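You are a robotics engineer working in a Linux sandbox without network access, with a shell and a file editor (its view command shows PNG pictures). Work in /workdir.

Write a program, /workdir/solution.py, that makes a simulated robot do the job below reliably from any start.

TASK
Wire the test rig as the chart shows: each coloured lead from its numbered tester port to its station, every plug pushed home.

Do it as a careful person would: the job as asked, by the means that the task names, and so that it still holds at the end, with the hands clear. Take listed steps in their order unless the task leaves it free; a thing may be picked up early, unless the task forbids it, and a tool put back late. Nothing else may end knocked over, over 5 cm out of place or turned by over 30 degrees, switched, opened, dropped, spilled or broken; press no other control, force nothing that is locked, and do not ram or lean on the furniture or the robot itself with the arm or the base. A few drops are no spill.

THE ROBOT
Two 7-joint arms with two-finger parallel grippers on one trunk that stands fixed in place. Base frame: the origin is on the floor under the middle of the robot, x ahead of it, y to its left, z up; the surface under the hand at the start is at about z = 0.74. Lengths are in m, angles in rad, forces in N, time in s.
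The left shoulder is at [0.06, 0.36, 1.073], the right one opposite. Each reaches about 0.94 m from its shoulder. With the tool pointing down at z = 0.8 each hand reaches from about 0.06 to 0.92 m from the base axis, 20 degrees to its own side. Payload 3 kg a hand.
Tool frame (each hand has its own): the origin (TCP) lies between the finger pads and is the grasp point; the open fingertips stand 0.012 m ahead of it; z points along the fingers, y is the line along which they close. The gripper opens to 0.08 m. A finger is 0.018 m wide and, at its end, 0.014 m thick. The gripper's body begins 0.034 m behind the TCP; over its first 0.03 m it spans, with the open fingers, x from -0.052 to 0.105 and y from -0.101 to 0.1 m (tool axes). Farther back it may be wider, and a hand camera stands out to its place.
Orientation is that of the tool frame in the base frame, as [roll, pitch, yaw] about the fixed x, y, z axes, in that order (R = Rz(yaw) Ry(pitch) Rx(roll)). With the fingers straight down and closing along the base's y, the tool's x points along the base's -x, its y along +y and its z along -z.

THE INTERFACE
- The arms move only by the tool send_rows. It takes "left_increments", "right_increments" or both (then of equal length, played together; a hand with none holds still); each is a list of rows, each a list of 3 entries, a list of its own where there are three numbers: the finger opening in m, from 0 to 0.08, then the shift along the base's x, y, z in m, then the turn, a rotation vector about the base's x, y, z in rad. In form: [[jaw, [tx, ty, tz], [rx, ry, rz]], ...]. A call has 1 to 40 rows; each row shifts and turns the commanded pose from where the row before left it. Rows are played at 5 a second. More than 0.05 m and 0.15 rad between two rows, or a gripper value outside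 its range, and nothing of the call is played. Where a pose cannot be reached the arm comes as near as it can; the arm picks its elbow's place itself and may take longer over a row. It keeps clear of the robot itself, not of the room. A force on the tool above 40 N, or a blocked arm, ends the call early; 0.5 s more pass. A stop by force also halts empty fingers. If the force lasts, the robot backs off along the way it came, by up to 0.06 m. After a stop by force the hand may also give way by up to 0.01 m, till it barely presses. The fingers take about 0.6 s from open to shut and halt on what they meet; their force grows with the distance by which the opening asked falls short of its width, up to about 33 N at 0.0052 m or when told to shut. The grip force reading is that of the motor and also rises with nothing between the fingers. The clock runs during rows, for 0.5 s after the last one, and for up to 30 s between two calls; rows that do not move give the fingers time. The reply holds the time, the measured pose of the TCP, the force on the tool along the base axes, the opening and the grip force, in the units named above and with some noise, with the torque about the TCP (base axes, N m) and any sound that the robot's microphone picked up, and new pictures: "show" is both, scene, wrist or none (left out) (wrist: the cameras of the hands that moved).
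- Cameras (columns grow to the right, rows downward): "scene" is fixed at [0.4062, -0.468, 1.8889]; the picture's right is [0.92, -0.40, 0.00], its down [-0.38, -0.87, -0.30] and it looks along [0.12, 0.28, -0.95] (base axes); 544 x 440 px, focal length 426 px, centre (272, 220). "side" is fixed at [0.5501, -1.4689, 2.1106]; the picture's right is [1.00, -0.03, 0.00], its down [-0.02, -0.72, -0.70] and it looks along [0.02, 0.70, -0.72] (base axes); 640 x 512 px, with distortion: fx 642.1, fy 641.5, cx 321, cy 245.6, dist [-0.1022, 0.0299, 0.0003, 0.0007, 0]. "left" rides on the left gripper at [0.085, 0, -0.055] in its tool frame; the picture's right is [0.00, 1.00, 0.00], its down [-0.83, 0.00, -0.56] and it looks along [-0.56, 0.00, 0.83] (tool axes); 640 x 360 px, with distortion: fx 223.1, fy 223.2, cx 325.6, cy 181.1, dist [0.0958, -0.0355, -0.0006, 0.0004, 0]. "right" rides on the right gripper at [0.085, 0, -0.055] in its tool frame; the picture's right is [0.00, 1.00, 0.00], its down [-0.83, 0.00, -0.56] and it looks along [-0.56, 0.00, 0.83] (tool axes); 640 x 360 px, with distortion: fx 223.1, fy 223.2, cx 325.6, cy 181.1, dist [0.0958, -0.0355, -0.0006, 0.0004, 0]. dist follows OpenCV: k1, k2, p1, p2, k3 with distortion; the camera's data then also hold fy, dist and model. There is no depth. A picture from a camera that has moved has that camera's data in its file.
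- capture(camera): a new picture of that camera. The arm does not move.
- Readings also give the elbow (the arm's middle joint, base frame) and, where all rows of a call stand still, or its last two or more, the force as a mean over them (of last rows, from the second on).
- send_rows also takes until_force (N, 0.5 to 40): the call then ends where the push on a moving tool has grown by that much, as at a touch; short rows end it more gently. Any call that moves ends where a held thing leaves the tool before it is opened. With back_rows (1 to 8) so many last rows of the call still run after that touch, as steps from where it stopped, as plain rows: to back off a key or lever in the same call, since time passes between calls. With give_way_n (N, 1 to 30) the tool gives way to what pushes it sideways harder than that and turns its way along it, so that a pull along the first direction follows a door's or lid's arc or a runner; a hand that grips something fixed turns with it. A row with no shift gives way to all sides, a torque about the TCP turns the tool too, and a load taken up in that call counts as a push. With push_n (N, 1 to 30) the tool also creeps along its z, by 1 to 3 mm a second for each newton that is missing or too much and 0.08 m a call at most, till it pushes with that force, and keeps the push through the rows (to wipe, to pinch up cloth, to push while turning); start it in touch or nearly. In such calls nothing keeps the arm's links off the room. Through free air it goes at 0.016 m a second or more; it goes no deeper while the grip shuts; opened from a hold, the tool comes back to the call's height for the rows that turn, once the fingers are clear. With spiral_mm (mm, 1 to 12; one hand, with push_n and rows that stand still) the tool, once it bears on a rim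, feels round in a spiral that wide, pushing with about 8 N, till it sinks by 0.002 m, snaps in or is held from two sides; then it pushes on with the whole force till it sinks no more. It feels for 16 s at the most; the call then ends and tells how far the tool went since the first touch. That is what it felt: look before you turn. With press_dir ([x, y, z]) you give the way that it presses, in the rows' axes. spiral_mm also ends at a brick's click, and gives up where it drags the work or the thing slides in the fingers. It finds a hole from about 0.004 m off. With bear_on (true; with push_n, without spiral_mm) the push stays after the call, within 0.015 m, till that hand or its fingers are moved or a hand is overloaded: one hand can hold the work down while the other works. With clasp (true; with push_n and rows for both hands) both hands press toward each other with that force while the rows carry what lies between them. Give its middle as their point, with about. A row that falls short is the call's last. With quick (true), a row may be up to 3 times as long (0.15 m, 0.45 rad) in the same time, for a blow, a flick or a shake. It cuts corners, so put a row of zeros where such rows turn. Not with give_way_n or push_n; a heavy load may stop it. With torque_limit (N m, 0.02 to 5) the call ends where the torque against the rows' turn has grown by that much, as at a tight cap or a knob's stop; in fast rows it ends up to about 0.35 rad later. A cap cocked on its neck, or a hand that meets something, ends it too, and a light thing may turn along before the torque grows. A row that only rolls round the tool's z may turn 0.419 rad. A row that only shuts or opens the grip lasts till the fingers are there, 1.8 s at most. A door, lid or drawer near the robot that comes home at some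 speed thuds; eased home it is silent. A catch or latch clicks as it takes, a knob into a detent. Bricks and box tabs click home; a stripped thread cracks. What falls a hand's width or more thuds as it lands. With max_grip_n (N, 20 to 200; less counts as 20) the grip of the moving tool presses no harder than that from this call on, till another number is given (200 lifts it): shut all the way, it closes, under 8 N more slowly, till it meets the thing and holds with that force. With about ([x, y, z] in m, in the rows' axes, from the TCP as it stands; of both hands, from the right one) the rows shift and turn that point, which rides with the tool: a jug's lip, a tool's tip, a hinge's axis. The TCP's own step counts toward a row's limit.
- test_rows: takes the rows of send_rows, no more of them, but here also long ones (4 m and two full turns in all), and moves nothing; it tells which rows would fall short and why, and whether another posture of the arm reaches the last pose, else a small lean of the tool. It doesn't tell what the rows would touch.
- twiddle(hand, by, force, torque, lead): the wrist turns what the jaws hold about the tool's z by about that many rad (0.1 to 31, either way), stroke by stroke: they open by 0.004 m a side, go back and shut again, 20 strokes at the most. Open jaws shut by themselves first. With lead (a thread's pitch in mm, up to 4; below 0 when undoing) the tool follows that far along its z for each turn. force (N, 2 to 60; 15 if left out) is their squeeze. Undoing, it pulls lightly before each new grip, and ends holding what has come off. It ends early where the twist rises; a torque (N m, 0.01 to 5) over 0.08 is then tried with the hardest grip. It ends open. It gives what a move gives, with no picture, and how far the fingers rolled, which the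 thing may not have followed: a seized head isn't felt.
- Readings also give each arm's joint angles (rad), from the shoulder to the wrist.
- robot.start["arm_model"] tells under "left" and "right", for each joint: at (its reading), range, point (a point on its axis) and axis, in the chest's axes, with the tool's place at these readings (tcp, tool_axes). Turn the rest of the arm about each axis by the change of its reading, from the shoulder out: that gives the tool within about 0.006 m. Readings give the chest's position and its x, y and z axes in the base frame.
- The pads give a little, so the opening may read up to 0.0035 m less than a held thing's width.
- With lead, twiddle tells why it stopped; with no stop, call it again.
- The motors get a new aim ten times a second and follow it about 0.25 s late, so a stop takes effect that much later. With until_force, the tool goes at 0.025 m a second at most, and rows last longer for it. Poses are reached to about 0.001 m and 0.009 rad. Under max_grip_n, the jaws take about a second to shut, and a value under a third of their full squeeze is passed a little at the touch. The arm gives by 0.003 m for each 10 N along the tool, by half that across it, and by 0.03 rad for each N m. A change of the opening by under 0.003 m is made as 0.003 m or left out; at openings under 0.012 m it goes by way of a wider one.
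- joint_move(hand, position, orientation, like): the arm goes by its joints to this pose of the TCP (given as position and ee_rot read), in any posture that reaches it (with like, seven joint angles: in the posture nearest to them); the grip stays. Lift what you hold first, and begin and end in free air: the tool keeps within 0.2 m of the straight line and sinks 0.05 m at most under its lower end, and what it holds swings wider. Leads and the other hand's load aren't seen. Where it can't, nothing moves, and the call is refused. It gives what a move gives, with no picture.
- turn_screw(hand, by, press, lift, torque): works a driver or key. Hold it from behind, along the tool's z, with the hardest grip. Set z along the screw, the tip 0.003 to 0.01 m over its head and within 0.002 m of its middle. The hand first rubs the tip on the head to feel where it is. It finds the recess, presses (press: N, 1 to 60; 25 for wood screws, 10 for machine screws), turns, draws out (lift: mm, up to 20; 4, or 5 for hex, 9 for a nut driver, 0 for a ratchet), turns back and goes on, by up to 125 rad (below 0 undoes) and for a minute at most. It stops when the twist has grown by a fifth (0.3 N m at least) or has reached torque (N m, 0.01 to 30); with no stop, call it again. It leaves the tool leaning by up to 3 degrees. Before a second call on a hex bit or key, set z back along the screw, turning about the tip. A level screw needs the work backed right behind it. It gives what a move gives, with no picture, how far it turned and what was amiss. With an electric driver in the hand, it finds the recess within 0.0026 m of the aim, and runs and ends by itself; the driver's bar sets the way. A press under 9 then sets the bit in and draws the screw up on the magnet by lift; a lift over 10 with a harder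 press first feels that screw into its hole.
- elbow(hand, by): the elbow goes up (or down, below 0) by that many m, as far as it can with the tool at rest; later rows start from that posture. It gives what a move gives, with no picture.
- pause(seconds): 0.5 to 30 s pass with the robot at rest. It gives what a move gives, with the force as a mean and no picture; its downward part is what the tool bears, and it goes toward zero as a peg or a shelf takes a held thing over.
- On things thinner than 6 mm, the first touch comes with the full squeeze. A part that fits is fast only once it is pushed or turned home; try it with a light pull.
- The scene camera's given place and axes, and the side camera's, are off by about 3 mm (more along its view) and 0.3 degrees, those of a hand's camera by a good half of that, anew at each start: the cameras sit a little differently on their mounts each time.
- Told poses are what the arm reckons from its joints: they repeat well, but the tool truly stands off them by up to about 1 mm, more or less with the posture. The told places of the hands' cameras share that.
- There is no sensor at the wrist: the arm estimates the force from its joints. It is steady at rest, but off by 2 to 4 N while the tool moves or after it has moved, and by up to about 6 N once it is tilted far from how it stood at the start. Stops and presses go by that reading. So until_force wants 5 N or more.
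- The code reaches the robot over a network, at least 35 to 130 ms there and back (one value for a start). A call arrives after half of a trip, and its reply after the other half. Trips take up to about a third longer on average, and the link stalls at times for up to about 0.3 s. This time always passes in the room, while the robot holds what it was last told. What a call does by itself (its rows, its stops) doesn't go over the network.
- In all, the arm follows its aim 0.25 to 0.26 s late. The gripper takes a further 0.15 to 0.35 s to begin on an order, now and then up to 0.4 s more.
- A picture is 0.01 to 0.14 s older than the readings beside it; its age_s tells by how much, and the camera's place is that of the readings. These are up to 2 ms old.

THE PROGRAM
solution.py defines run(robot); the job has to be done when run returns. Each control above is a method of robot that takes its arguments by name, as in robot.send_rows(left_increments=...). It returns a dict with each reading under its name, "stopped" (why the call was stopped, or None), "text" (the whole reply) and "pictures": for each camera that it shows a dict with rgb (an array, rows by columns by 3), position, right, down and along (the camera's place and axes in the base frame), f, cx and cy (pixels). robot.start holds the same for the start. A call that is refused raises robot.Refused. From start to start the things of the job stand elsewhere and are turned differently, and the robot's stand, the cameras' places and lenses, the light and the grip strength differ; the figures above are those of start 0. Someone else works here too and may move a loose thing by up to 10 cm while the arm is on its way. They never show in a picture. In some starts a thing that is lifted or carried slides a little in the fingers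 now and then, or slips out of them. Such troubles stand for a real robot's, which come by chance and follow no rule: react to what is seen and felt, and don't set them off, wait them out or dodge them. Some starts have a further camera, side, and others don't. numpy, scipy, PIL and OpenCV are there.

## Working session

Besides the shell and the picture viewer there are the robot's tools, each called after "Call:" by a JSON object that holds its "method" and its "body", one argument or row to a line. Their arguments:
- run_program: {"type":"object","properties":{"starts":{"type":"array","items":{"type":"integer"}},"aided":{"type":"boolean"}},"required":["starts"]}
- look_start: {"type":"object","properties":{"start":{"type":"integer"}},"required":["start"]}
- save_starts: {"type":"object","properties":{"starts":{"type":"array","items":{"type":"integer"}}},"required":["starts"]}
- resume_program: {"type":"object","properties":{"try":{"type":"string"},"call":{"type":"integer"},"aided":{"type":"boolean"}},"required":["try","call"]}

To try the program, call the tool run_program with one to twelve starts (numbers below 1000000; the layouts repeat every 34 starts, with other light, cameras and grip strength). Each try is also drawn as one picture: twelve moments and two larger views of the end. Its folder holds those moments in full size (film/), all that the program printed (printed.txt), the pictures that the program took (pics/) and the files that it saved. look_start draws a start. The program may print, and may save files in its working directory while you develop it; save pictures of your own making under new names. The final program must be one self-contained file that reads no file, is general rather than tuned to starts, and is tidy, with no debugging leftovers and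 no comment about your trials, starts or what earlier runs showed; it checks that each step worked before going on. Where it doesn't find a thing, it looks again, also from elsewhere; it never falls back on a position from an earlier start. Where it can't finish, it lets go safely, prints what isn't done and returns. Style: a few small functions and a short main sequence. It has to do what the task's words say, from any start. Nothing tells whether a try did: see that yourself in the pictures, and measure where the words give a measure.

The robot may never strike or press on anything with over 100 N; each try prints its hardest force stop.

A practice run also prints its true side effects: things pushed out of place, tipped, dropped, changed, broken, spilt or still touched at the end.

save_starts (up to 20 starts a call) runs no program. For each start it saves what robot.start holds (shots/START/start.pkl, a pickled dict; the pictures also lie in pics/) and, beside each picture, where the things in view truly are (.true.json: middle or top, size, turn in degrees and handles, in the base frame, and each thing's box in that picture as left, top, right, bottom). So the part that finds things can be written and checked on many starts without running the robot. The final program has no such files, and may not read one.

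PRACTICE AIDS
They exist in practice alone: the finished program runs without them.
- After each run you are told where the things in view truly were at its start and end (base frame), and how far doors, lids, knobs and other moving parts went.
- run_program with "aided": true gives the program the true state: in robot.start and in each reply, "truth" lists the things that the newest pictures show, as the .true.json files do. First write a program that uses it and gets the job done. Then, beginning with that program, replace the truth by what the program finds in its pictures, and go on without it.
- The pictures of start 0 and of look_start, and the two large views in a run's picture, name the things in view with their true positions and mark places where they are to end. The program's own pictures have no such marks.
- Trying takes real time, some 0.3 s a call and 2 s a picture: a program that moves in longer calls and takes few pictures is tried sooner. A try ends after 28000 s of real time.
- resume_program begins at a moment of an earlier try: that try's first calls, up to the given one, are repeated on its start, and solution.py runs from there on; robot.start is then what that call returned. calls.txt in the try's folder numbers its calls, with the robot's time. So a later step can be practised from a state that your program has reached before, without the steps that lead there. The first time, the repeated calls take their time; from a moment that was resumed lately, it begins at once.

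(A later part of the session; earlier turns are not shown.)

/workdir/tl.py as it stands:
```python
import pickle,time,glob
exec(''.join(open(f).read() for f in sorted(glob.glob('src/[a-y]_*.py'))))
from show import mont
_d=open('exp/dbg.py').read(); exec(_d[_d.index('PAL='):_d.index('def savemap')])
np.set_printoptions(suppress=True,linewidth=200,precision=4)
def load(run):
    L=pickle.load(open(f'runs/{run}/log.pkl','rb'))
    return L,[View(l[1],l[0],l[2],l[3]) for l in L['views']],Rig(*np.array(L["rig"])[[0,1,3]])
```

```bash
cd /workdir; grep -n -E 'PUSH|STATE|Trying|!!' runs/032_start66/out.txt | cut -c1-260 | tail -50
```

```text
142: PUSH home -11.5:-0 -10.2:-1 -9.2:0 -7.9:2 -6.8:5 -6.8:6 -5.7:8 -4.6:11 -4.0:14 -0.8:7* -0.0:10 0.1:14 | yz [ 0.2 -0.3] [ 0.2 -0.5] Fyz [-1.  -3.1] w 0.0126
171: PUSH home -11.2:-0 -9.7:0 -8.4:2 -7.6:4 -6.7:7 -5.8:7 -5.3:10 -4.5:11 -3.6:13 -0.1:9* 0.5:12 0.5:16 | yz [-0.5  0.4] [-0.1 -0.5] Fyz [-3.1 -1.1] w 0.0126
202: PUSH home -11.2:0 -9.9:-0 -8.6:2 -8.0:3 -7.0:5 -6.7:7 -5.3:8 -4.3:11 -3.9:13 -0.2:6* -0.2:10 -0.1:14 | yz [ 0.  -0.2] [ 0.3 -0.6] Fyz [-0.5 -2.2] w 0.0126
230: PUSH home -10.7:1 -9.5:2 -9.1:4 -8.4:5 -7.3:8 -6.1:9 -5.4:11 -4.8:14 -4.5:15 -0.4:9* -0.4:14 | yz [-0.1 -0.3] [ 0.  -0.7] Fyz [-3.1  0.9] w 0.0126
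260: PUSH home -11.5:-0 -10.0:-0 -8.8:1 -7.2:3 -6.4:4 -5.4:6 -4.4:7 -3.7:10 -3.2:13 -2.5:15 1.5:10* 1.5:14 | yz [-0.5 -0.3] [ 0.  -0.7] Fyz [ 0.1 -1.5] w 0.013
289: PUSH home -11.3:-0 -10.0:0 -8.6:-0 -7.8:1 -6.5:3 -5.3:6 -4.3:6 -3.9:8 -3.2:11 -2.2:14 0.7:7* 1.1:11 1.4:17 | yz [-0.3  0. ] [ 0.  -0.6] Fyz [ 0.3 -0.4] w 0.0126
321: PUSH home -11.3:0 -10.0:0 -8.0:1 -7.6:2 -6.5:4 -5.7:5 -4.4:8 -3.9:10 -3.1:12 -2.6:14 1.3:9* 1.5:11 1.5:16 | yz [ 0.3 -0.8] [ 0.2 -0.8] Fyz [ 1.9 -1.9] w 0.013
348: PUSH home -11.2:-1 -9.8:-1 -8.5:-0 -6.9:1 -6.0:3 -4.9:4 -3.9:6 -3.4:9 -2.8:12 0.3:10 1.8:8* 1.9:12 1.9:16 | yz [-0.2  0.2] [ 0.1 -0.9] Fyz [ 2.7 -0.3] w 0.0126
378: PUSH home -11.8:-0 -10.4:-1 -8.8:1 -8.3:3 -7.7:6 -6.4:8 -5.6:11 -5.2:13 -1.5:8* -1.0:9 -1.0:13 | yz [ 0.  -0.7] [ 0.  -0.5] Fyz [-2.7  1.9] w 0.0126
407: PUSH home -11.0:1 -9.9:2 -9.4:5 -8.2:7 -7.8:9 -6.4:11 -5.7:13 -5.2:16 -1.8:10* -1.0:12 -1.0:17 | yz [-0.8  0.2] [-0.1 -0.5] Fyz [-2.5 -2.6] w 0.0126
438: PUSH home -11.4:-0 -9.8:-0 -8.7:0 -7.2:2 -6.2:3 -5.2:5 -4.4:8 -3.4:9 -2.7:11 -1.8:15 1.1:12* 2.2:10 2.3:16 | yz [0.2 0.3] [0.4 0.2] Fyz [ 1.3 -0.3] w 0.013
465: PUSH home -12.0:0 -9.7:0 -9.0:0 -7.6:1 -6.1:3 -5.5:5 -4.6:7 -3.5:8 -2.6:11 -2.2:13 -1.7:15 2.0:9* 2.0:13 | yz [-0.4 -0.6] [ 0.5 -0.9] Fyz [0.6 0.4] w 0.0126
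495: PUSH home -11.6:-0 -9.6:-1 -8.2:-1 -6.9:0 -6.1:2 -4.9:5 -4.2:7 -3.1:9 -2.7:10 -1.9:13 -1.6:15 2.4:10* 2.4:14 | yz [-0.2 -0.3] [ 0.2 -0.5] Fyz [-0.5 -0.6] w 0.013
523:   !! 1480.1 stopped in row 2 (right hand): the force on the tool passed its limit at 40 N (the readings are from after the snap
524: PUSH home -11.4:-0 -9.6:-1 -8.4:-1 -6.9:-1 -6.0:2 -5.6:3 -4.7:5 -3.2:8 -2.7:9 -2.0:13 -1.6:15 0.8:-1* | yz [-0.1  0.5] [ 0.3 -0.1] Fyz [ 0.6 -1. ] w 0.013
531:STATE 8 home
534:STATE 0 home
537:STATE 1 home
540:STATE 7 home
543:STATE 9 home
546:STATE 2 proud
550: PUSH jammed -3.0:4 -3.0:9 -3.0:11 -2.9:15 -2.9:19 | yz [-1.   0.1] [-0.8 -0.4] Fyz [-4.1 -3.3] w 0.0126
556:STATE 2 home
559:STATE 3 home
562:STATE 11 home
565:STATE 10 home
568:STATE 4 home
571:STATE 12 home
574:STATE 5 home
577:STATE 13 home
580:STATE 6 home
```

```bash
cd /workdir; grep -n -E 'PUSH|STATE|Trying|!!' runs/032_start67/out.txt | cut -c1-260 | tail -50
```

```text
184: PUSH home -11.4:0 -9.4:2 -8.6:1 -7.7:2 -6.7:4 -6.2:7 -4.8:8 -4.3:10 -3.6:13 -0.6:8* 0.7:10 0.8:13 | yz [0.5 0.1] [ 0.4 -0.4] Fyz [-2.3 -0.8] w 0.013
215: PUSH home -12.0:-0 -10.4:0 -9.2:3 -8.7:5 -7.5:4 -6.8:4 -5.6:7 -5.2:9 -4.0:13 -3.9:14 0.1:10* 0.2:15 | yz [ 0.2 -0.5] [ 0.6 -2.1] Fyz [-0.5 -0.7] w 0.013
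242: PUSH home -11.5:-1 -10.0:-1 -9.4:0 -8.2:2 -7.4:5 -6.4:5 -5.7:8 -5.0:11 -4.2:13 -0.6:6* -0.1:10 -0.1:13 0.3:15 | yz [-0. -0.] [ 0.5 -1.3] Fyz [1.6 0.6] w 0.013
273: PUSH rim -11.8:-0 -10.4:-1 -10.0:1 -9.8:5 -9.6:9 -9.4:13 | yz [0.3 0.5] [-0.6 -2.2] Fyz [ 0.2 -1.1] w 0.013
278: PUSH rim -12.0:0 -9.9:1 -9.4:3 -9.1:7 -8.6:10 -8.5:12 | yz [-0.4  3.5] [-0.5  1.2] Fyz [1.  2.2] w 0.013
283: PUSH rim -11.6:-0 -10.6:1 -9.0:2 -9.0:6 -8.4:11 | yz [ 0.7 -3.3] [ 0.4 -3.9] Fyz [-2.8 -1.4] w 0.013
286: PUSH rim -12.0:0 -10.2:1 -9.3:1 -8.5:5 -8.3:8 -7.8:11 | yz [3.8 0.4] [ 2.9 -0.5] Fyz [-2.7 -2.7] w 0.013
289: PUSH rim -12.1:0 -10.0:2 -8.5:2 -8.2:6 -8.1:10 -7.5:15 | yz [-3.6 -0.2] [-3.4 -1.3] Fyz [-0.2 -2. ] w 0.013
292: PUSH rim -12.0:-1 -10.0:-0 -9.3:-0 -7.8:1 -7.6:6 -7.5:9 -7.1:12 | yz [0.5 6. ] [-0.1  4.8] Fyz [ 1.4 -2.3] w 0.013
295: PUSH rim -11.3:1 -10.5:1 -8.2:1 -7.4:2 -7.4:7 -7.2:10 | yz [ 0.6 -6.4] [ 0.4 -6.8] Fyz [-2.8 -3.1] w 0.013
298: PUSH jammed -11.7:-0 -11.0:0 -8.9:-0 -8.0:-1 -7.1:4 -7.0:6 -6.7:10 -6.2:11 -5.1:13 -4.3:14 -2.9:13 -1.7:15 -1.1:17 -0.3:19 | yz [0.6 9.2] [-0.2  2.7] Fyz [-1.8  4.8] w 0.013
299: PUSH jammed -0.2:8 -0.1:12 0.2:15 1.1:16 2.9:17 5.1:16 | yz [0.4 9.4] [0.4 6.3] Fyz [-1.2  4. ] w 0.0132
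300: PUSH jammed 5.1:3 | yz [ 0.3 13.2] [ 0.3 13.2] Fyz [-1.7 -0.3] w 0.0132
301: PUSH jammed 5.1:6 | yz [0.3 6.8] [0.3 6.8] Fyz [-0.9 -3.4] w 0.0132
337: PUSH home -11.7:0 -10.6:-0 -8.9:2 -8.1:3 -7.3:6 -6.1:8 -5.6:10 -4.9:12 -1.6:10* -0.6:9 -0.5:12 -0.4:19 | yz [ 0.3 -0.2] [ 0.7 -0.5] Fyz [-2. -2.] w 0.013
366: PUSH home -11.0:1 -10.3:1 -8.1:1 -7.8:3 -6.9:6 -6.1:8 -4.7:9 -4.3:11 -3.4:14 -0.6:10* 0.4:12 0.4:18 | yz [0.5 0.1] [ 0.2 -0.6] Fyz [-4.7 -1.7] w 0.013
397: PUSH home -12.1:0 -10.6:1 -9.8:4 -8.6:5 -7.9:7 -6.6:8 -6.2:9 -5.7:13 -2.2:10* -0.9:9 -0.9:14 | yz [ 0.3 -0.4] [ 0.6 -0.8] Fyz [-1.3 -0.2] w 0.013
426: PUSH home -11.6:-1 -10.1:-1 -9.5:1 -8.1:2 -7.5:4 -6.6:5 -5.5:8 -4.9:11 -4.4:13 -0.3:7* -0.2:9 0.1:14 | yz [0.6 0.3] [ 0.2 -1.3] Fyz [ 3.1 -1.3] w 0.0127
458: PUSH rim -11.6:1 -9.6:2 -8.5:3 -8.5:8 -8.4:12 | yz [0.3 0.6] [0.9 0.2] Fyz [-1.5 -1.4] w 0.013
463: PUSH rim -11.9:-1 -10.5:1 -9.1:2 -8.3:5 -8.1:9 -8.0:13 | yz [-0.7  3.3] [-0.4  2.8] Fyz [-0.6 -1.8] w 0.013
466: PUSH jammed -12.1:0 -9.8:0 -8.1:0 -7.4:0 -6.2:3 -5.8:4 -5.6:8 -4.9:11 -4.6:15 -4.5:17 -4.3:20 | yz [-0.  -2.9] [ 0.5 -4.8] Fyz [-1.1 -3.4] w 0.013
467: PUSH jammed -4.4:8 -4.4:11 -4.3:14 -3.8:19 | yz [ 0.7 -3.9] [ 0.5 -3.7] Fyz [-2.6  0.4] w 0.013
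468: PUSH home -4.3:5 -3.7:9 -3.2:12 0.5:8* 1.3:10 1.3:14 | yz [ 0.7 -0.7] [ 0.6 -0.4] Fyz [-0.5 -0.3] w 0.013
495: PUSH home -12.8:1 -10.3:2 -9.3:2 -8.1:3 -7.0:4 -6.5:6 -5.1:7 -4.6:9 -4.1:12 -0.5:8* 0.6:10 0.6:15 | yz [0.2 0.2] [ 0.2 -0.1] Fyz [-3.  -0.3] w 0.0127
527: PUSH home -11.9:0 -10.3:-0 -9.0:0 -8.4:2 -7.1:5 -5.9:6 -5.4:8 -4.6:11 -4.4:12 -1.1:10* 0.3:11 0.4:15 | yz [ 0.5 -0.3] [ 0.6 -0.9] Fyz [-1.   2.1] w 0.013
554: PUSH home -11.7:-0 -10.3:3 -10.2:5 -8.4:6 -7.4:7 -6.6:9 -5.8:13 -5.4:14 -1.7:10* -1.2:12 -1.0:17 | yz [ 0.4 -0.3] [ 0.3 -1.3] Fyz [ 2.3 -0.7] w 0.013
586: PUSH rim -11.8:1 -10.4:-0 -10.3:4 -10.2:9 -10.0:12 | yz [ 0.2 -0.3] [-0.1 -1.7] Fyz [ 0.9 -1.2] w 0.013
589: PUSH rim -11.6:0 -10.1:0 -9.9:3 -9.7:10 -9.5:13 | yz [-0.2  3. ] [0.4 2.4] Fyz [ 3.  -0.4] w 0.013
593: PUSH rim -11.4:-1 -10.1:-1 -9.8:2 -9.8:8 -9.4:12 | yz [-0.6 -3. ] [-0.4 -4.3] Fyz [0.2 1.3] w 0.013
596: PUSH rim -11.8:0 -10.3:2 -9.3:5 -9.2:10 -9.1:13 | yz [2.8 0.3] [ 3.2 -0.3] Fyz [ 0.5 -2.4] w 0.013
599: PUSH rim -11.2:1 -10.0:1 -9.1:4 -9.1:7 -8.9:11 | yz [-3.3 -0.1] [-2.6 -1.1] Fyz [2.5 1.1] w 0.013
602: PUSH rim -11.9:-0 -10.0:0 -9.0:2 -8.8:8 -8.7:11 | yz [-0.3  6. ] [-0.2  6. ] Fyz [ 1.4 -0.4] w 0.013
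606: PUSH jammed -11.1:-0 -9.4:-1 -8.6:1 -7.8:4 -6.7:5 -6.4:7 -6.4:11 -6.4:16 -6.1:21 | yz [ 0.4 -6.2] [ 0.7 -8.4] Fyz [1.  1.6] w 0.013
607: PUSH jammed -6.4:6 -6.3:10 -5.9:12 -5.2:16 -4.9:20 | yz [ 0.4 -6.4] [ 0.7 -5.9] Fyz [0.  2.5] w 0.013
608: PUSH home -5.6:7 -5.1:10 -4.6:12 -3.9:16 0.1:9* 0.2:11 0.3:17 | yz [ 0.4 -3.3] [ 0.4 -2.7] Fyz [0.4 0.8] w 0.013
637: PUSH home -11.8:1 -10.7:1 -9.1:3 -8.3:5 -8.0:7 -6.8:10 -6.1:13 -5.6:15 -2.8:13* | yz [ 0.2 -0.5] [ 0.3 -1.5] Fyz [-1.2 -1.3] w 0.0127
644:STATE 8 home
647:STATE 0 home
650:STATE 1 home
653:STATE 7 home
656:STATE 9 home
659:STATE 2 home
662:STATE 3 home
665:STATE 11 home
668:STATE 10 home
671:STATE 4 home
674:STATE 12 home
677:STATE 5 home
680:STATE 13 home
683:STATE 6 home
```

```bash
cd /workdir; cat src/g_hands.py
```

```text
# ---- Handling leads and plugs

LEAN = np.radians(30)
GRIP_BACK, GRIP_ABOVE = 0.012, 0.010  # from a plug's centre to the grasp point
PLUG_GAP, SOCKET_GAP, CORD_GAP = 0.026, 0.022, 0.018  # finger openings before a grasp
PLUG_WIDTHS, LEAD_WIDTHS = (0.0115, 0.0145), (0.001, 0.0145)  # openings that show a good grasp
HANG, TOUCH_DOWN = 0.41, 0.375  # hand heights at which a lead hangs free, and at which its end lands
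GUARD, SNAG_GUARD = {"until_force": 8}, {"until_force": 12}
LEVEL_HOLD = (np.array([-0.0054, 0, 0.0147]), LEAN)
HOLE_SEARCH = np.array([(0, 0), (0, 3), (0, -3), (3, 0), (-3, 0), (0, 6), (0, -6), (0, 9)]) / 1000  # left, up
WIGGLES = (0.002, 0.002, -0.006)
PUSH_FORCES = {"home": 13, "rim": 10, "jammed": 18, "slipped": 0}
ARM_STIFFNESS = 3000


def skimming(point, yaw, lean):
    """The pose in which the fingertips just clear the bench."""
    return pose([*point[:2], TABLE_Z + 0.012 * np.cos(lean) + 0.009 * np.sin(lean) + 0.0014], yaw, lean)


def plug_grasp(arm, plug):
    """The leaning grasp on a plug's rear that lets the hand push it all the way home."""
    axis, _, above = plug_axes(plug.yaw, plug.pitch)
    at = pose(plug.centre - GRIP_BACK * axis + GRIP_ABOVE * above, arm.facing(plug.yaw), LEAN + min(plug.pitch, 0.03))
    at[2] = max(at[2], skimming(at, *at[3:])[2])
    return at


def overlook(grasp):
    """The pose from which the hand camera sees the grasp point from close by."""
    return shifted(grasp, 0.02, 0.09, 0.1)


def way_in(grasp):
    return [shifted(grasp, 0, 0.22, 0.1), overlook(grasp), shifted(grasp, 0, 0.045), grasp]


def way_out(at):
    return [shifted(at, -0.005, 0.04), shifted(at, -0.05, TABLE_Z + 0.24 - at[2], 0.1)]


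def way_up(grasp):
    """Peels a loose lead off the bench till it hangs from the hand."""
    top = shifted(grasp, -0.12, TABLE_Z + HANG - grasp[2], 0.1)
    return [shifted(grasp, 0, 0.03), shifted(grasp, -0.02, 0.1, 0.1), top]


def way_down(hang, end):
    """An arc that keeps a hanging lead stretched, so that it lies down straight behind the hand."""
    start = shifted(hang, 0, TOUCH_DOWN - HANG)
    return [start + (end - start) * share ** np.array([1, 1, 1.8, 1, 1]) for share in np.linspace(0, 1, 6)]


def lift_lead(arm):
    """Lift the held lead till it hangs; stops if it snags."""
    arm.go(*way_up(arm.pose), step=0.03, **SNAG_GUARD)


def lower_lead(arm, hang, end):
    arm.travel(hang, end, step=0.03)
    arm.rest(6)
    arm.go(*way_down(hang, end), step=0.025)


def take_hold(arm, grasp, widths):
    """Feel down to the grasp and shut the fingers on something of the expected width."""
    arm.go(shifted(grasp, 0, 0.018), step=0.02)
    arm.move(grasp, step=0.002, **GUARD)
    if arm.pose[2] > grasp[2] + 0.003:
        raise Trouble("something lies under the fingers")
    if not widths[0] < arm.grip(0.0) < widths[1]:
        arm.grip(PLUG_GAP)
        raise Trouble("the fingers did not close on the lead alone")
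    arm.picked_at = grasp


def let_go(arm, opening=PLUG_GAP):
    arm.grip(opening)
    arm.picked_at = None


def withdraw(arm):
    """Rise clear of the bench and the rig, then park."""
    if arm.pose[2] < TABLE_Z + 0.2:
        arm.move(*way_out(arm.pose))
    arm.park()


def put_back(arm):
    """Lay whatever the hand still holds where it was picked up."""
    if arm.reading("gripper_width") > LEAD_WIDTHS[0]:
        arm.move(shifted(arm.picked_at, 0, 0.08, 0.2), shifted(arm.picked_at, 0, 0.02), step=0.02)
        arm.move(shifted(arm.picked_at, 0, 0.003), step=0.003, **GUARD)
    let_go(arm)


def sight_plug(arm, rig, plug):
    """A plug's exact pose, from close pictures taken over it and from one side."""
    high, over = way_in(plug_grasp(arm, plug))[:2]
    aside = 0.09 * np.cross(UP, heading(over[3]))
    aside *= min((1, -1), key=lambda way: abs(rig.local(over[:3] + way * aside)[0] - 0.25))
    arm.go(high)
    arm.move(pose(over[:3] + aside, *over[3:]))
    views = [arm.look()]
    arm.go(over)
    views.append(arm.look())
    plug = max((refit(views, rig, plug, pitch) for pitch in (0, -0.5)), key=lambda p: p.score)
    if plug.score < 0.75:
        raise Trouble("the plug is not where it was seen")
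    return plug


def pick_plug(arm, rig, plug):
    """Grasp a plug; gives the hold: the plug's centre in the tool frame, and the lean at which it is level."""
    arm.jaw = PLUG_GAP
    plug = sight_plug(arm, rig, plug)
    arm.go(shifted(plug_grasp(arm, plug), 0, 0.045))
    take_hold(arm, plug_grasp(arm, plug), PLUG_WIDTHS)
    return arm.axes.T @ (plug.centre - arm.pose[:3]) * [1, 0, 1], arm.pose[4] - plug.pitch


def pinch_lead(arm, rig, colour, grasp, gap):
    """Check from close by that the lead still lies there, and pinch it."""
    arm.jaw = gap
    arm.go(*way_in(grasp)[:2])
    view = arm.look()
    across = np.linspace(-0.012, 0.012, 25)[:, None] * np.cross(UP, heading(grasp[3]))
    layer = colour_layers(view, rig)[..., COLOURS.index(colour)].copy()
    shown = view.sample(layer, [*grasp[:2], TABLE_Z + 0.004] + across)
    if shown.sum() < 2:
        raise Trouble("the lead is not where it was seen")
    grasp = pose(grasp[:3] + np.average(across, 0, shown), *grasp[3:])
    arm.go(shifted(grasp, 0, 0.045))
    take_hold(arm, grasp, LEAD_WIDTHS)


def rake(arm, stroke):
    """Draw the shut fingertips over the bench, to bring leads that lie too close to the rig into the open."""
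    start, *middle, end = stroke
    arm.grip(0.0)
    arm.go(*rake_approach(start))
    arm.move(shifted(start, 0, 0.018), start, step=0.002, **GUARD)
    lift = max(0.0, arm.pose[2] - start[2] - 0.002)
    arm.move(*[shifted(at, 0, lift) for at in middle], end, step=0.015, **SNAG_GUARD)


def rake_approach(start):
    """The way down to a stroke; it comes from the middle, so that the arm does not twist round at its shoulder."""
    high = shifted(start, -0.06, 0.16)
    inner = pose([high[0], np.clip(high[1], -0.28, 0.28), high[2]], *high[3:])
    return [inner, high, shifted(start, -0.03, 0.03), shifted(start, -0.006, 0.018)]


def rake_stroke(rig, out, along):
    return [skimming(rig.point(o, along), rig.yaw, lean) for o, lean in ((out, LEAN), (out + 0.06, 0.15), (0.25, 0.15))]


def seated_pose(rig, index, hold=LEVEL_HOLD):
    """Where the hand stands when the plug that it holds is home; the tester's tall face limits how upright it is."""
    centre, level = hold
    lean = max(level, LEAN - (0.04 if index < len(PORTS) else 0.15))
    axis = plug_axes(rig.yaw, lean - level)[0]
    at = pose(rig.socket(index) + 0.004 * rig.inward + 0.001 * UP - (BODY_HALF + 0.004) * axis, rig.yaw, lean)
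    at[:3] -= orientation(at) @ centre
    return at


def stand_off(seated):
    return shifted(seated, -0.035, 0.035)


def holds_plug(arm):
    return arm.reading("gripper_width") > PLUG_WIDTHS[0]


def push_outcome(arm, shortfalls):
    """Where a push stands, given how far from home the hand was after each step."""
    if "snap" in arm.heard:
        return "home"
    if not holds_plug(arm):
        return "slipped"
    stalled = len(shortfalls) > 2 and shortfalls[-3] - shortfalls[-1] < 0.0009
    return "rim" if stalled and shortfalls[-1] > 0.0065 else "jammed"


def push(arm, rig, seated, idle):
    """Press on in small steps up to the force that the outcome allows, and ease off again; gives the outcome."""
    shortfalls = []
    for _ in range(16):
        arm.rest(3, 0.0015 * rig.inward)
        force = max((idle - arm.force()) @ rig.inward, 0)
        shortfalls.append((seated - arm.pose)[:3] @ rig.inward)
        outcome = push_outcome(arm, shortfalls)
        if arm.reply["stopped"] or shortfalls[-1] < -0.004 or force >= PUSH_FORCES[outcome]:
            break
    arm.rest(1, -force / ARM_STIFFNESS * rig.inward)
    return "home" if "snap" in arm.heard else outcome


def push_home(arm, rig, seated, wiggles):
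    """Push the held plug in; if it jams on the way, wiggle it and push again."""
    arm.heard = ""
    arm.rest(2)
    idle = arm.force()
    outcome = push(arm, rig, seated, idle)
    for up in wiggles:
        if outcome == "jammed":
            arm.rest(1, up * UP)
            outcome = push(arm, rig, seated, idle)
    return outcome


def insert(arm, rig, seated):
    """Put the held plug in, trying around the hole if the pin meets the rim; tells whether it is home."""
    if not holds_plug(arm):
        raise Trouble("the plug has slipped on the way")
    arm.go(shifted(seated, -0.025), step=0.02)
    for left, up in HOLE_SEARCH:
        arm.settle(shifted(seated, -0.013, up) + pose(left * rig.left, 0, 0))
        outcome = push_home(arm, rig, seated, WIGGLES)
        if outcome == "home":
            release_plug(arm)
            return True
        arm.move(shifted(arm.pose, -0.006 if outcome == "rim" else -0.02), step=0.004)
        if outcome != "rim":
            break
    arm.move(shifted(seated, -0.1, 0.05), step=0.02)
    if not holds_plug(arm):
        raise Trouble("the plug has slipped at the socket")
    return False


def release_plug(arm):
    let_go(arm, SOCKET_GAP)
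    arm.move(shifted(arm.pose, -0.02, 0.02), step=0.015)


def grasp_in_socket(arm, grasp):
    arm.jaw = SOCKET_GAP
    arm.go(shifted(grasp, -0.08, 0.16), shifted(grasp, -0.005, 0.045))
    take_hold(arm, grasp, PLUG_WIDTHS)


def pull_plug(arm, rig, index):
    """Take a seated plug by the grasp that put it in, and draw it out."""
    seated = seated_pose(rig, index)
    grasp_in_socket(arm, shifted(seated, -0.001))
    arm.picked_at = skimming(rig.point(0.24, SOCKETS[index]), rig.yaw, 0)
    arm.go(shifted(seated, -0.03), step=0.002)


def press_home(arm, rig, index):
    """Take a plug that sticks out of its socket and push it home."""
    seated = seated_pose(rig, index)
    grasp_in_socket(arm, shifted(seated, -0.003))
    push_home(arm, rig, seated, ())
    release_plug(arm)
```

```bash
cd /workdir; sed -n 515,585p runs/032_start66/out.txt | cut -c1-420; cat src/z_main.py
```

```text
   move right t 1452.6 [ 0.487 -0.03   0.775  1.882  0.508] err [ 0.6  0.3 -0.6 -5.2  5.3] F [-0.8  0.9 -0.2] w 0.0266 q [-0.1  0.6  0.6  2.3  0.5  0.3 -1.9] 
   move right t 1454.9 [ 0.487 -0.03   0.757  1.882  0.508] err [-0.8 -0.3 -0.2  1.7 -2.7] F [-1.3  0.1  0. ] w 0.0266 q [-0.   0.7  0.6  2.3  0.5  0.3 -1.9] 
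 hold [-5.5 -0.  14.4] level 29.6 w 0.013 grip 36.1
   move right t 1462.1 [ 0.714  0.01   0.826 -0.001  0.517] err [-0.6  1.7  0.5  4.3 10.1] F [-0.3  0.7 -1.6] w 0.013 q [ 1.   0.9 -0.5  1.7  0.1  0.2  0.6] 
 socket 3
   move right t 1464.0 [ 0.724  0.01   0.791 -0.001  0.517] err [ 0.4 -0.   0.5 -2.8  3.1] F [-1.  -1.  -0.2] w 0.013 q [ 0.9  1.  -0.4  1.6  0.1  0.2  0.6] 
   move right t 1464.7 [ 0.736  0.01   0.791 -0.001  0.517] err [-0.2  0.3 -0.9  5.3 -5.9] F [-0.3 -0.6 -0.7] w 0.013 q [ 0.9  1.  -0.4  1.5  0.1  0.2  0.6] 
   move right t 1465.5 [ 0.736  0.01   0.791 -0.001  0.517] err [ 0.2  0.   0.5 -2.3  3.1] F [-0.7 -0.3 -1.4] w 0.013 q [ 0.9  1.  -0.4  1.5  0.1  0.2  0.6] 
   !! 1480.1 stopped in row 2 (right hand): the force on the tool passed its limit at 40 N (the readings are from after the snap
 PUSH home -11.4:-0 -9.6:-1 -8.4:-1 -6.9:-1 -6.0:2 -5.6:3 -4.7:5 -3.2:8 -2.7:9 -2.0:13 -1.6:15 0.8:-1* | yz [-0.1  0.5] [ 0.3 -0.1] Fyz [ 0.6 -1. ] w 0.013
   move right t 1483.4 [ 0.73   0.01   0.811 -0.005  0.517] err [ 0.3 -0.7 -0.1  0.   1. ] F [-0.5 -0.5 -0.6] w 0.022 q [ 0.9  0.9 -0.4  1.6  0.1  0.2  0.6] 
 INSERT True
   move right t 1485.1 [ 0.68   0.01   0.98  -0.005  0.1  ] err [ 0.5  0.2  0.3 -0.2  0. ] F [ 1.2  0.2 -1.1] w 0.022 q [ 0.8  0.6 -0.3  1.5  0.2  1.   0.5] 
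   move right t 1489.5 [ 0.34  -0.53   1.073  0.     0.   ] err [ 0.4  0.3  0.9  3.6 -3. ] F [-0.9  1.1 -0.8] w 0.0799 q [ 0.3 -0.9 -0.7  2.7 -0.6  1.3 -0.1] 
   move left t 1492.2 [ 0.709  0.27   0.905 -0.001 -0.05 ] err [ 0.8 -0.2  0.5  0.8 -4. ] F [-0.4  0.4  0.5] w 0.0799 q [ 0.6  0.6 -0.5  1.7  0.3  1.  -0.1] 
   move left t 1495.8 [0.34  0.53  1.073 0.    0.   ] err [-0.6  0.  -0.4 -1.6 -0. ] F [-0.4 -0.7 -0.8] w 0.0799 q [ 0.2 -0.9 -0.6  2.7 -0.5  1.3 -0.1] 
STATE 8 home
   move left t 1499.8 [ 0.709  0.13   0.905 -0.001 -0.05 ] err [1.2 0.5 2.8 4.8 1. ] F [ 0.8  1.2 -1.1] w 0.0799 q [ 0.6  0.7 -0.4  1.6  0.3  1.   0.2] 
   move left t 1505.2 [0.34  0.53  1.073 0.    0.   ] err [ 0.5  0.4 -0.2 -5.6 -7. ] F [ 1.1  0.2 -1.3] w 0.0799 q [ 0.2 -0.9 -0.6  2.7 -0.5  1.3 -0.1] 
STATE 0 home
   move left t 1509.4 [ 0.709  0.09   0.905 -0.001 -0.05 ] err [-1.4 -0.   0.5  3.1  0. ] F [ 0.1 -2.   0.1] w 0.0799 q [ 0.7  0.7 -0.4  1.5  0.3  1.   0.2] 
   move left t 1514.3 [0.34  0.53  1.073 0.    0.   ] err [-0.5 -0.7 -1.6  1.6  5. ] F [ 1.3 -0.3 -0.2] w 0.0799 q [ 0.2 -0.9 -0.7  2.7 -0.5  1.3 -0.1] 
STATE 1 home
   move left t 1516.8 [ 0.709  0.34   0.905 -0.001 -0.05 ] err [-0.3  1.   1.2  1.6 -6. ] F [0.6 1.  0.4] w 0.0799 q [ 0.6  0.6 -0.6  1.7  0.4  1.  -0.2] 
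   move left t 1520.4 [0.34  0.53  1.073 0.    0.   ] err [ 0.5 -0.5  0.3 -7.6 -0. ] F [ 0.1 -0.9 -0.8] w 0.0799 q [ 0.2 -0.9 -0.7  2.7 -0.5  1.3 -0.1] 
STATE 7 home
   move left t 1524.1 [ 0.709  0.2    0.905 -0.001 -0.05 ] err [-0.1  1.6  1.4 -0.3  3. ] F [ 0.5 -1.7  0.1] w 0.0799 q [ 0.7  0.6 -0.5  1.7  0.4  1.   0. ] 
   move left t 1528.8 [0.34  0.53  1.073 0.    0.   ] err [ 0.1 -0.1 -0.1  4.6 -5. ] F [1.1 0.  0. ] w 0.0799 q [ 0.3 -0.9 -0.7  2.7 -0.6  1.3 -0. ] 
STATE 9 home
   move left t 1532.9 [ 0.709  0.05   0.905 -0.001 -0.05 ] err [ 0.8  1.9  1.2  3.1 -2. ] F [0.5 0.6 0. ] w 0.0799 q [ 0.7  0.8 -0.4  1.4  0.3  1.1  0.3] 
   move left t 1538.7 [0.34  0.53  1.073 0.    0.   ] err [ 1.3  0.2  0.5  1.6 -0. ] F [0.1 0.6 0.4] w 0.0799 q [ 0.3 -0.9 -0.7  2.7 -0.6  1.3 -0. ] 
STATE 2 proud
   move left t 1543.6 [ 0.741  0.05   0.836 -0.001  0.524] err [-1.6  0.1  0.2 -0.7  1.4] F [0.1 0.5 1.2] w 0.0223 q [ 0.7  0.8 -0.3  1.7 -0.2  0.2  0.7] 
   move left t 1544.5 [ 0.746  0.05   0.809 -0.001  0.524] err [ 0.7  0.6 -0.  -3.3 -5.6] F [-0.3  0.2  1.6] w 0.0223 q [ 0.7  0.9 -0.3  1.7 -0.2  0.2  0.7] 
   move left t 1546.9 [ 0.746  0.05   0.791 -0.001  0.524] err [-0.  -0.9  0.1 -2.3  5.4] F [-0.1  0.6 -0.1] w 0.0223 q [ 0.7  0.9 -0.3  1.7 -0.2  0.1  0.7] 
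 PUSH jammed -3.0:4 -3.0:9 -3.0:11 -2.9:15 -2.9:19 | yz [-1.   0.1] [-0.8 -0.4] Fyz [-4.1 -3.3] w 0.0126
   move left t 1558.3 [ 0.726  0.049  0.811 -0.003  0.525] err [0.3 0.5 0.3 0.4 2. ] F [-0.2  0.5 -1.4] w 0.0216 q [ 0.7  0.8 -0.3  1.8 -0.2  0.1  0.8] 
   move left t 1560.0 [ 0.677  0.049  0.98  -0.002  0.1  ] err [-0.  -0.8  0.6 -4.1  7. ] F [0.7 0.2 0.4] w 0.0216 q [ 0.6  0.5 -0.1  1.7 -0.   0.9  0.5] 
   move left t 1563.4 [0.34  0.53  1.073 0.    0.   ] err [-0.7 -0.1 -1.5  1.6 -3. ] F [ 0.8 -0.3 -1.6] w 0.0799 q [ 0.  -0.8 -0.5  2.7 -0.4  1.2 -0.2] 
   move left t 1567.5 [ 0.709  0.05   0.905 -0.001 -0.05 ] err [0.1 1.2 1.5 6.8 1. ] F [-0.8 -0.6  0.3] w 0.0799 q [ 0.5  0.7 -0.1  1.4  0.1  1.1  0.4] 
   move left t 1573.2 [0.34  0.53  1.073 0.    0.   ] err [ 2.1 -0.1  0.5 -0.6 -5. ] F [ 2.2 -0.9  0.1] w 0.0799 q [ 0.  -0.8 -0.5  2.7 -0.4  1.2 -0.2] 
STATE 2 home
   move right t 1577.6 [ 0.709  0.01   0.905 -0.001 -0.05 ] err [-0.7  0.3 -0.4 -0.3 -2. ] F [ 0.1  0.2 -1.2] w 0.0799 q [ 0.7  0.9 -0.4  1.2  0.3  1.2  0.4] 
   move right t 1582.2 [ 0.34  -0.53   1.073  0.     0.   ] err [ 0.3  1.9 -1.6 -0.4  9. ] F [ 0.3 -0.1  0.6] w 0.0799 q [ 0.3 -0.9 -0.7  2.7 -0.6  1.3 -0. ] 
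STATE 3 home
   move right t 1585.0 [ 0.709 -0.25   0.905 -0.001 -0.05 ] err [ 0.5 -0.2  1.  -1.7 -4. ] F [-0.2  0.1 -0.1] w 0.0799 q [ 0.7  0.6 -0.6  1.7  0.4  1.  -0.1] 
   move right t 1588.5 [ 0.34  -0.53   1.073  0.     0.   ] err [-0.4  0.9  0.1  3.6  5. ] F [ 0.5  1.7 -1.3] w 0.0799 q [ 0.3 -1.  -0.7  2.7 -0.6  1.3 -0. ] 
STATE 11 home
   move right t 1591.5 [ 0.709 -0.18   0.905 -0.001 -0.05 ] err [-0.  -0.   0.1 -1.7 -8. ] F [-1.  -0.9 -0.1] w 0.0799 q [ 0.7  0.7 -0.6  1.6  0.4  1.   0. ] 
   move right t 1595.3 [ 0.34  -0.53   1.073  0.     0.   ] err [ 0.2  0.5 -0.3  1.6  3. ] F [ 0.7  0.8 -0.6] w 0.0799 q [ 0.3 -1.  -0.7  2.7 -0.6  1.3 -0. ] 
STATE 10 home
   move right t 1598.8 [ 0.709 -0.03   0.905 -0.001 -0.05 ] err [-0.  -0.1  0.5  3.5 -7. ] F [ 0.1 -0.2  0.4] w 0.0799 q [ 0.8  0.8 -0.5  1.3  0.4  1.1  0.3] 
   move right t 1603.3 [ 0.34  -0.53   1.073  0.     0.   ] err [ 0.6  0.7  0.1 -5.6 -0. ] F [-0.7  1.1 -0.7] w 0.0799 q [ 0.3 -1.  -0.7  2.7 -0.6  1.3  0. ] 
STATE 4 home
   move right t 1606.0 [ 0.709 -0.32   0.905 -0.001 -0.05 ] err [-0.6 -0.8 -0.3 -1.6 -1. ] F [-0.2  0.2 -0.1] w 0.0799 q [ 0.7  0.7 -0.8  1.7  0.5  1.  -0.3] 
   move right t 1609.7 [ 0.34  -0.53   1.073  0.     0.   ] err [-0.3  0.3  0.   3.6 -2. ] F [ 0.5  0.5 -0.1] w 0.0799 q [ 0.3 -1.  -0.8  2.7 -0.6  1.4  0. ] 
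STATE 12 home
   move right t 1613.1 [ 0.709 -0.07   0.905 -0.001 -0.05 ] err [ 1.  -0.7 -0.3 -0.  -3. ] F [ 0.2  0.4 -0.4] w 0.0799 q [ 0.8  0.8 -0.6  1.4  0.5  1.1  0.2] 
   move right t 1617.4 [ 0.34  -0.53   1.073  0.     0.   ] err [-0.1 -0.1  0.5  1.6 -5. ] F [ 0.5  1.2 -0.3] w 0.0799 q [ 0.4 -1.  -0.8  2.7 -0.7  1.4  0. ] 
STATE 5 home
   move right t 1620.7 [ 0.708 -0.39   0.905 -0.001 -0.05 ] err [ 0.9  0.3 -1.  -4.1  1. ] F [-0.4  0.3  0.6] w 0.0799 q [ 2.3 -0.8 -2.2  1.7 -0.7  1.1  0.4] 
   move right t 1625.1 [ 0.34  -0.53   1.073  0.     0.   ] err [ 0.2 -0.2 -0.5  0.6 -3. ] F [ 1.3 -0.2 -0.8] w 0.0799 q [ 0.4 -1.  -0.8  2.7 -0.6  1.4  0. ] 
STATE 13 home
   move right t 1629.0 [ 0.709 -0.11   0.905 -0.001 -0.05 ] err [ 1.5 -0.8  1.1  4.8 -1. ] F [ 0.5  0.  -0.6] w 0.0799 q [ 0.9  0.8 -0.6  1.5  0.5  1.1  0.1] 
   move right t 1634.5 [ 0.34  -0.53   1.073  0.     0.   ] err [ 1.3  0.2  0.  -3.6 -2. ] F [0.5 0.9 0.5] w 0.0799 q [ 0.4 -1.  -0.8  2.7 -0.7  1.4  0.1] 
STATE 6 home
All leads are wired as the chart shows.
real 1357.523669242859


# ---- Main sequence

STEPS = 80


def attempt(job, action, *arguments):
    """Run one step; whatever comes of it, end with empty hands and parked arms."""
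    try:
        done = action(*arguments)
    except (Trouble, job.arms[0].robot.Refused) as trouble:
        print(f"Trying anew: {trouble}")
        done = True
    for arm in job.arms:
        if arm.picked_at is not None:
            put_back(arm)
        if np.linalg.norm(arm.pose - arm.home) > 0.05:
            withdraw(arm)
    return done


def check_plugs(job):
    """Look at every plug that should be in, and press home any that stick out; gives the leads still amiss."""
    amiss = []
    for colour, sockets in job.wiring.items():
        arm = job.arm_for(colour)
        for index in job.seated.intersection(sockets):
            state = plug_state(arm, job.rig, index)
            if state == "proud":
                attempt(job, press_home, arm, job.rig, index)
                state = plug_state(arm, job.rig, index)
            if state == "missing":
                job.seated.remove(index)
            elif state == "proud":
                amiss.append(colour)
    return amiss


def wire(job):
    """Look, take one step, look again, till every lead is in; gives the leads that are not."""
    stuck = 0
    for _ in range(STEPS):
        if not job.unfinished():
            amiss = check_plugs(job)
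            if not job.unfinished():
                return amiss
        bench = BenchMap(survey(job.arms, job.rig, 0.04 * stuck), job.rig)
        stuck = 0 if attempt(job, work_on, job, bench, job.unfinished()) else stuck + 1
        if stuck > 2:
            break
    return job.unfinished()


def run(robot):
    arms = [Arm(robot, "left"), Arm(robot, "right")]
    try:
        rig = find_rig(arms)
        wiring = read_chart(arms, rig)
    except Trouble as trouble:
        print(f"Not done, no lead is wired: {trouble}")
        return
    amiss = wire(Job(arms, rig, wiring))
    print(f"Not done: the leads {', '.join(amiss)}" if amiss else "All leads are wired as the chart shows.")
```

```bash
cd /workdir; cat t14.py; python t14.py 032_start66 032_start67; ls runs/032_start66 | head -20
```

```text
exec(open('tl.py').read())
import sys
ims=[]
for run in sys.argv[1:]:
    L,V,rig=load(run)
    n=len(L['states']); first=n-14-(sum(s!='home' for _,_,s in L['states'][-15:]))
    for k,index,s in L['states'][first:]:
        v=V[k]
        o,a=np.mgrid[-0.01:0.05:0.0004,0.015:-0.015:-0.0004]
        im=v.sample(v.rgb,rig.point(o,SOCKETS[index]+a,SOCKET_Z+BODY_R)).copy()
        cv2.putText(im,s[:1]+'%.1f'%(plug_gap(v,rig,index)*1e3),(1,145),0,.4,(0,255,255)); cv2.putText(im,run[9:]+'/%d'%index,(1,10),0,.35,(0,255,255))
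        cv2.line(im,(0,25),(6,25),(0,255,0),1)
        ims.append(im)
mont(ims,28,"v/a.png",0.85)
calls.txt
film
film.png
log.pkl
map00.png
map01.png
map02.png
map03.png
map04.png
map05.png
map06.png
map07.png
map08.png
map09.png
map10.png
map11.png
map12.png
map13.png
map14.png
map15.png
```

View /workdir/v/a.png

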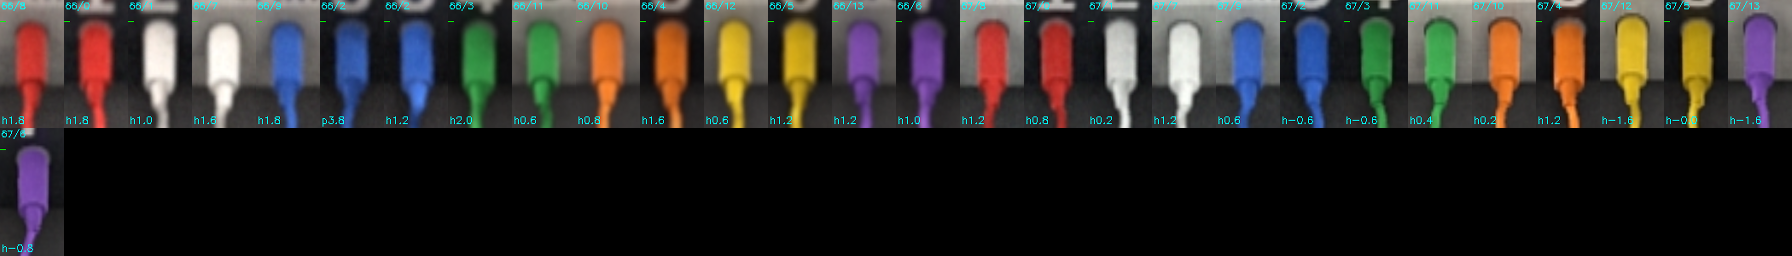

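```bash
cd /workdir; grep -n "def plug_gap" -A45 src/f_fit.py src/e_survey.py src/h_plan.py | cut -d- -f3- | head -90; grep -n "40 N" runs/032_start66/calls.txt runs/032_start66/printed.txt | cut -c1-700
```

```text
src/e_survey.py:95:def plug_gap(view, rig, index):
    """How far from the rig's face the colour of a plug's ridge ends."""
    out, aside = np.mgrid[0.018:-0.004:-0.0002, -0.002:0.0021:0.001]
    ridge = view.sample(view.rgb, rig.point(out, SOCKETS[index] + aside, SOCKET_Z + BODY_R)).mean(1)
    body = ridge[:20].mean(0)
    return out[np.argmax(np.linalg.norm(ridge - body, axis=1) > 0.3 * np.linalg.norm(body)), 0]


def plug_state(arm, rig, index):
    """Whether a socket's plug is "home", sticks out "proud" of it, or is "missing"."""
    view, = tour(arm, [pose(rig.point(0.065, SOCKETS[index], 0.165), rig.yaw, -0.05)])
    gap = plug_gap(view, rig, index)
    if gap > 0.009 and find_ring(view, rig, index, 0.003) is not None:
        return "missing"
    return "home" if gap < 0.0025 else "proud"
```

```bash
cd /workdir; grep -h "PUSH home" runs/0[12-3]*/out.txt | wc -l; grep -E "PUSH home.*\* \|" runs/0[12-3]*/out.txt | cut -c1-220 | tail -30; grep -h -E "passed its limit" runs/0[123]*/out.txt | cut -c1-200 | sort | uniq -c | head; ls runs/032_start66/ | grep -v map; sed -n 1,5p runs/032_start66/calls.txt
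```

```text
801
runs/018_start0/out.txt: PUSH home -4.7:4 -4.7:7 -3.6:11 -3.3:14 -2.7:17 -0.0:-2* | yz [0.2 3.7] [0.2 4.4] Fyz [3.1 0.3] w 0.0128
runs/018_start7/out.txt: PUSH home -2.0:8 -1.5:12 -1.3:13 0.4:15 0.9:18 1.6:22* | yz [-0.2  5.3] [-0.7  4.8] Fyz [-3.4  1.4] w 0.0129
runs/020_start17/out.txt: PUSH home -11.3:1 -10.1:1 -8.3:2 -8.0:4 -6.8:7 -5.6:8 -5.1:10 -4.0:14 -3.8:15 0.2:15* | yz [-0.2  0.1] [0.5 0.7] Fyz [-1.5 -1.2] w 0.0125
runs/032_start58/out.txt: PUSH home -5.0:3 -4.9:10 -4.7:14 -4.5:17 -2.8:18 -0.6:17* | yz [ 0.2 -0. ] [0.1 0.8] Fyz [-0.9  1.3] w 0.0124
runs/032_start66/out.txt: PUSH home -11.4:-0 -9.6:-1 -8.4:-1 -6.9:-1 -6.0:2 -5.6:3 -4.7:5 -3.2:8 -2.7:9 -2.0:13 -1.6:15 0.8:-1* | yz [-0.1  0.5] [ 0.3 -0.1] Fyz [ 0.6 -1. ] w 0.013
runs/032_start67/out.txt: PUSH home -11.8:1 -10.7:1 -9.1:3 -8.3:5 -8.0:7 -6.8:10 -6.1:13 -5.6:15 -2.8:13* | yz [ 0.2 -0.5] [ 0.3 -1.5] Fyz [-1.2 -1.3] w 0.0127
      1    !! 1083.0 stopped in row 2 (left hand): the force on the tool passed its limit at 40 N (the readings are from after the  None
      1    !! 11470.0 stopped in row 16 (left hand): the force on the tool passed its limit at 48 N (the readings are from after the None
      1    !! 1480.1 stopped in row 2 (right hand): the force on the tool passed its limit at 40 N (the readings are from after the snap
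      1    !! 380.2 stopped in row 4 (left hand): the force on the tool passed its limit at 40 N (the readings are from after the  None
      1    !! 769.5 stopped in row 2 (left hand): the force on the tool passed its limit at 40 N (the readings are from after the  snap
      1    !! 825.2 stopped in row 2 (left hand): the force on the tool passed its limit at 40 N (the readings are from after the  None
      1    move left t 136.2 [ 0.399 -0.079  0.755 -1.687  0.524] err [ 3.9 -0.  13.6  2.   5.4] F [ 2.5 -3.8  0.4] w 0.0263 q [ 0.2  0.7  0.7  2.2  1.  -0.1 -2. ] stopped in row 1 (left hand): the force on t
      1    move left t 57.2 [0.608 0.301 0.751 1.762 0.   ] err [-0.9 -0.2  1.5  2.2  3. ] F [-0.8 -0.3 -0.7] w 0.0204 q [ 0.2  0.6 -0.   2.2  0.1  0.4  1.8] stopped in row 4 (left hand): the force on the too
      1    move left t 57.5 [0.546 0.317 0.751 1.805 0.   ] err [-0.1 -0.4  1.6  1.4 -2. ] F [0.  0.6 4. ] w 0.0198 q [ 0.2  0.5 -0.1  2.4  0.1  0.2  1.8] stopped in row 4 (left hand): the force on the tool p
      1    move left t 64.9 [ 0.567 -0.043  0.751 -1.797  0.   ] err [-0.7  1.3  1.2 -0.7  2. ] F [0.1 0.7 0.3] w 0.02 q [ 0.8  0.8 -0.1  1.8  0.1  0.6 -1.2] stopped in row 4 (left hand): the force on the too
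calls.txt
film
film.png
log.pkl
out.txt
pics
printed.txt
solution.py
1 0.1 s test_rows
2 2.4 s send_rows
3 2.5 s test_rows
4 5.8 s send_rows
5 8.6 s send_rows
```

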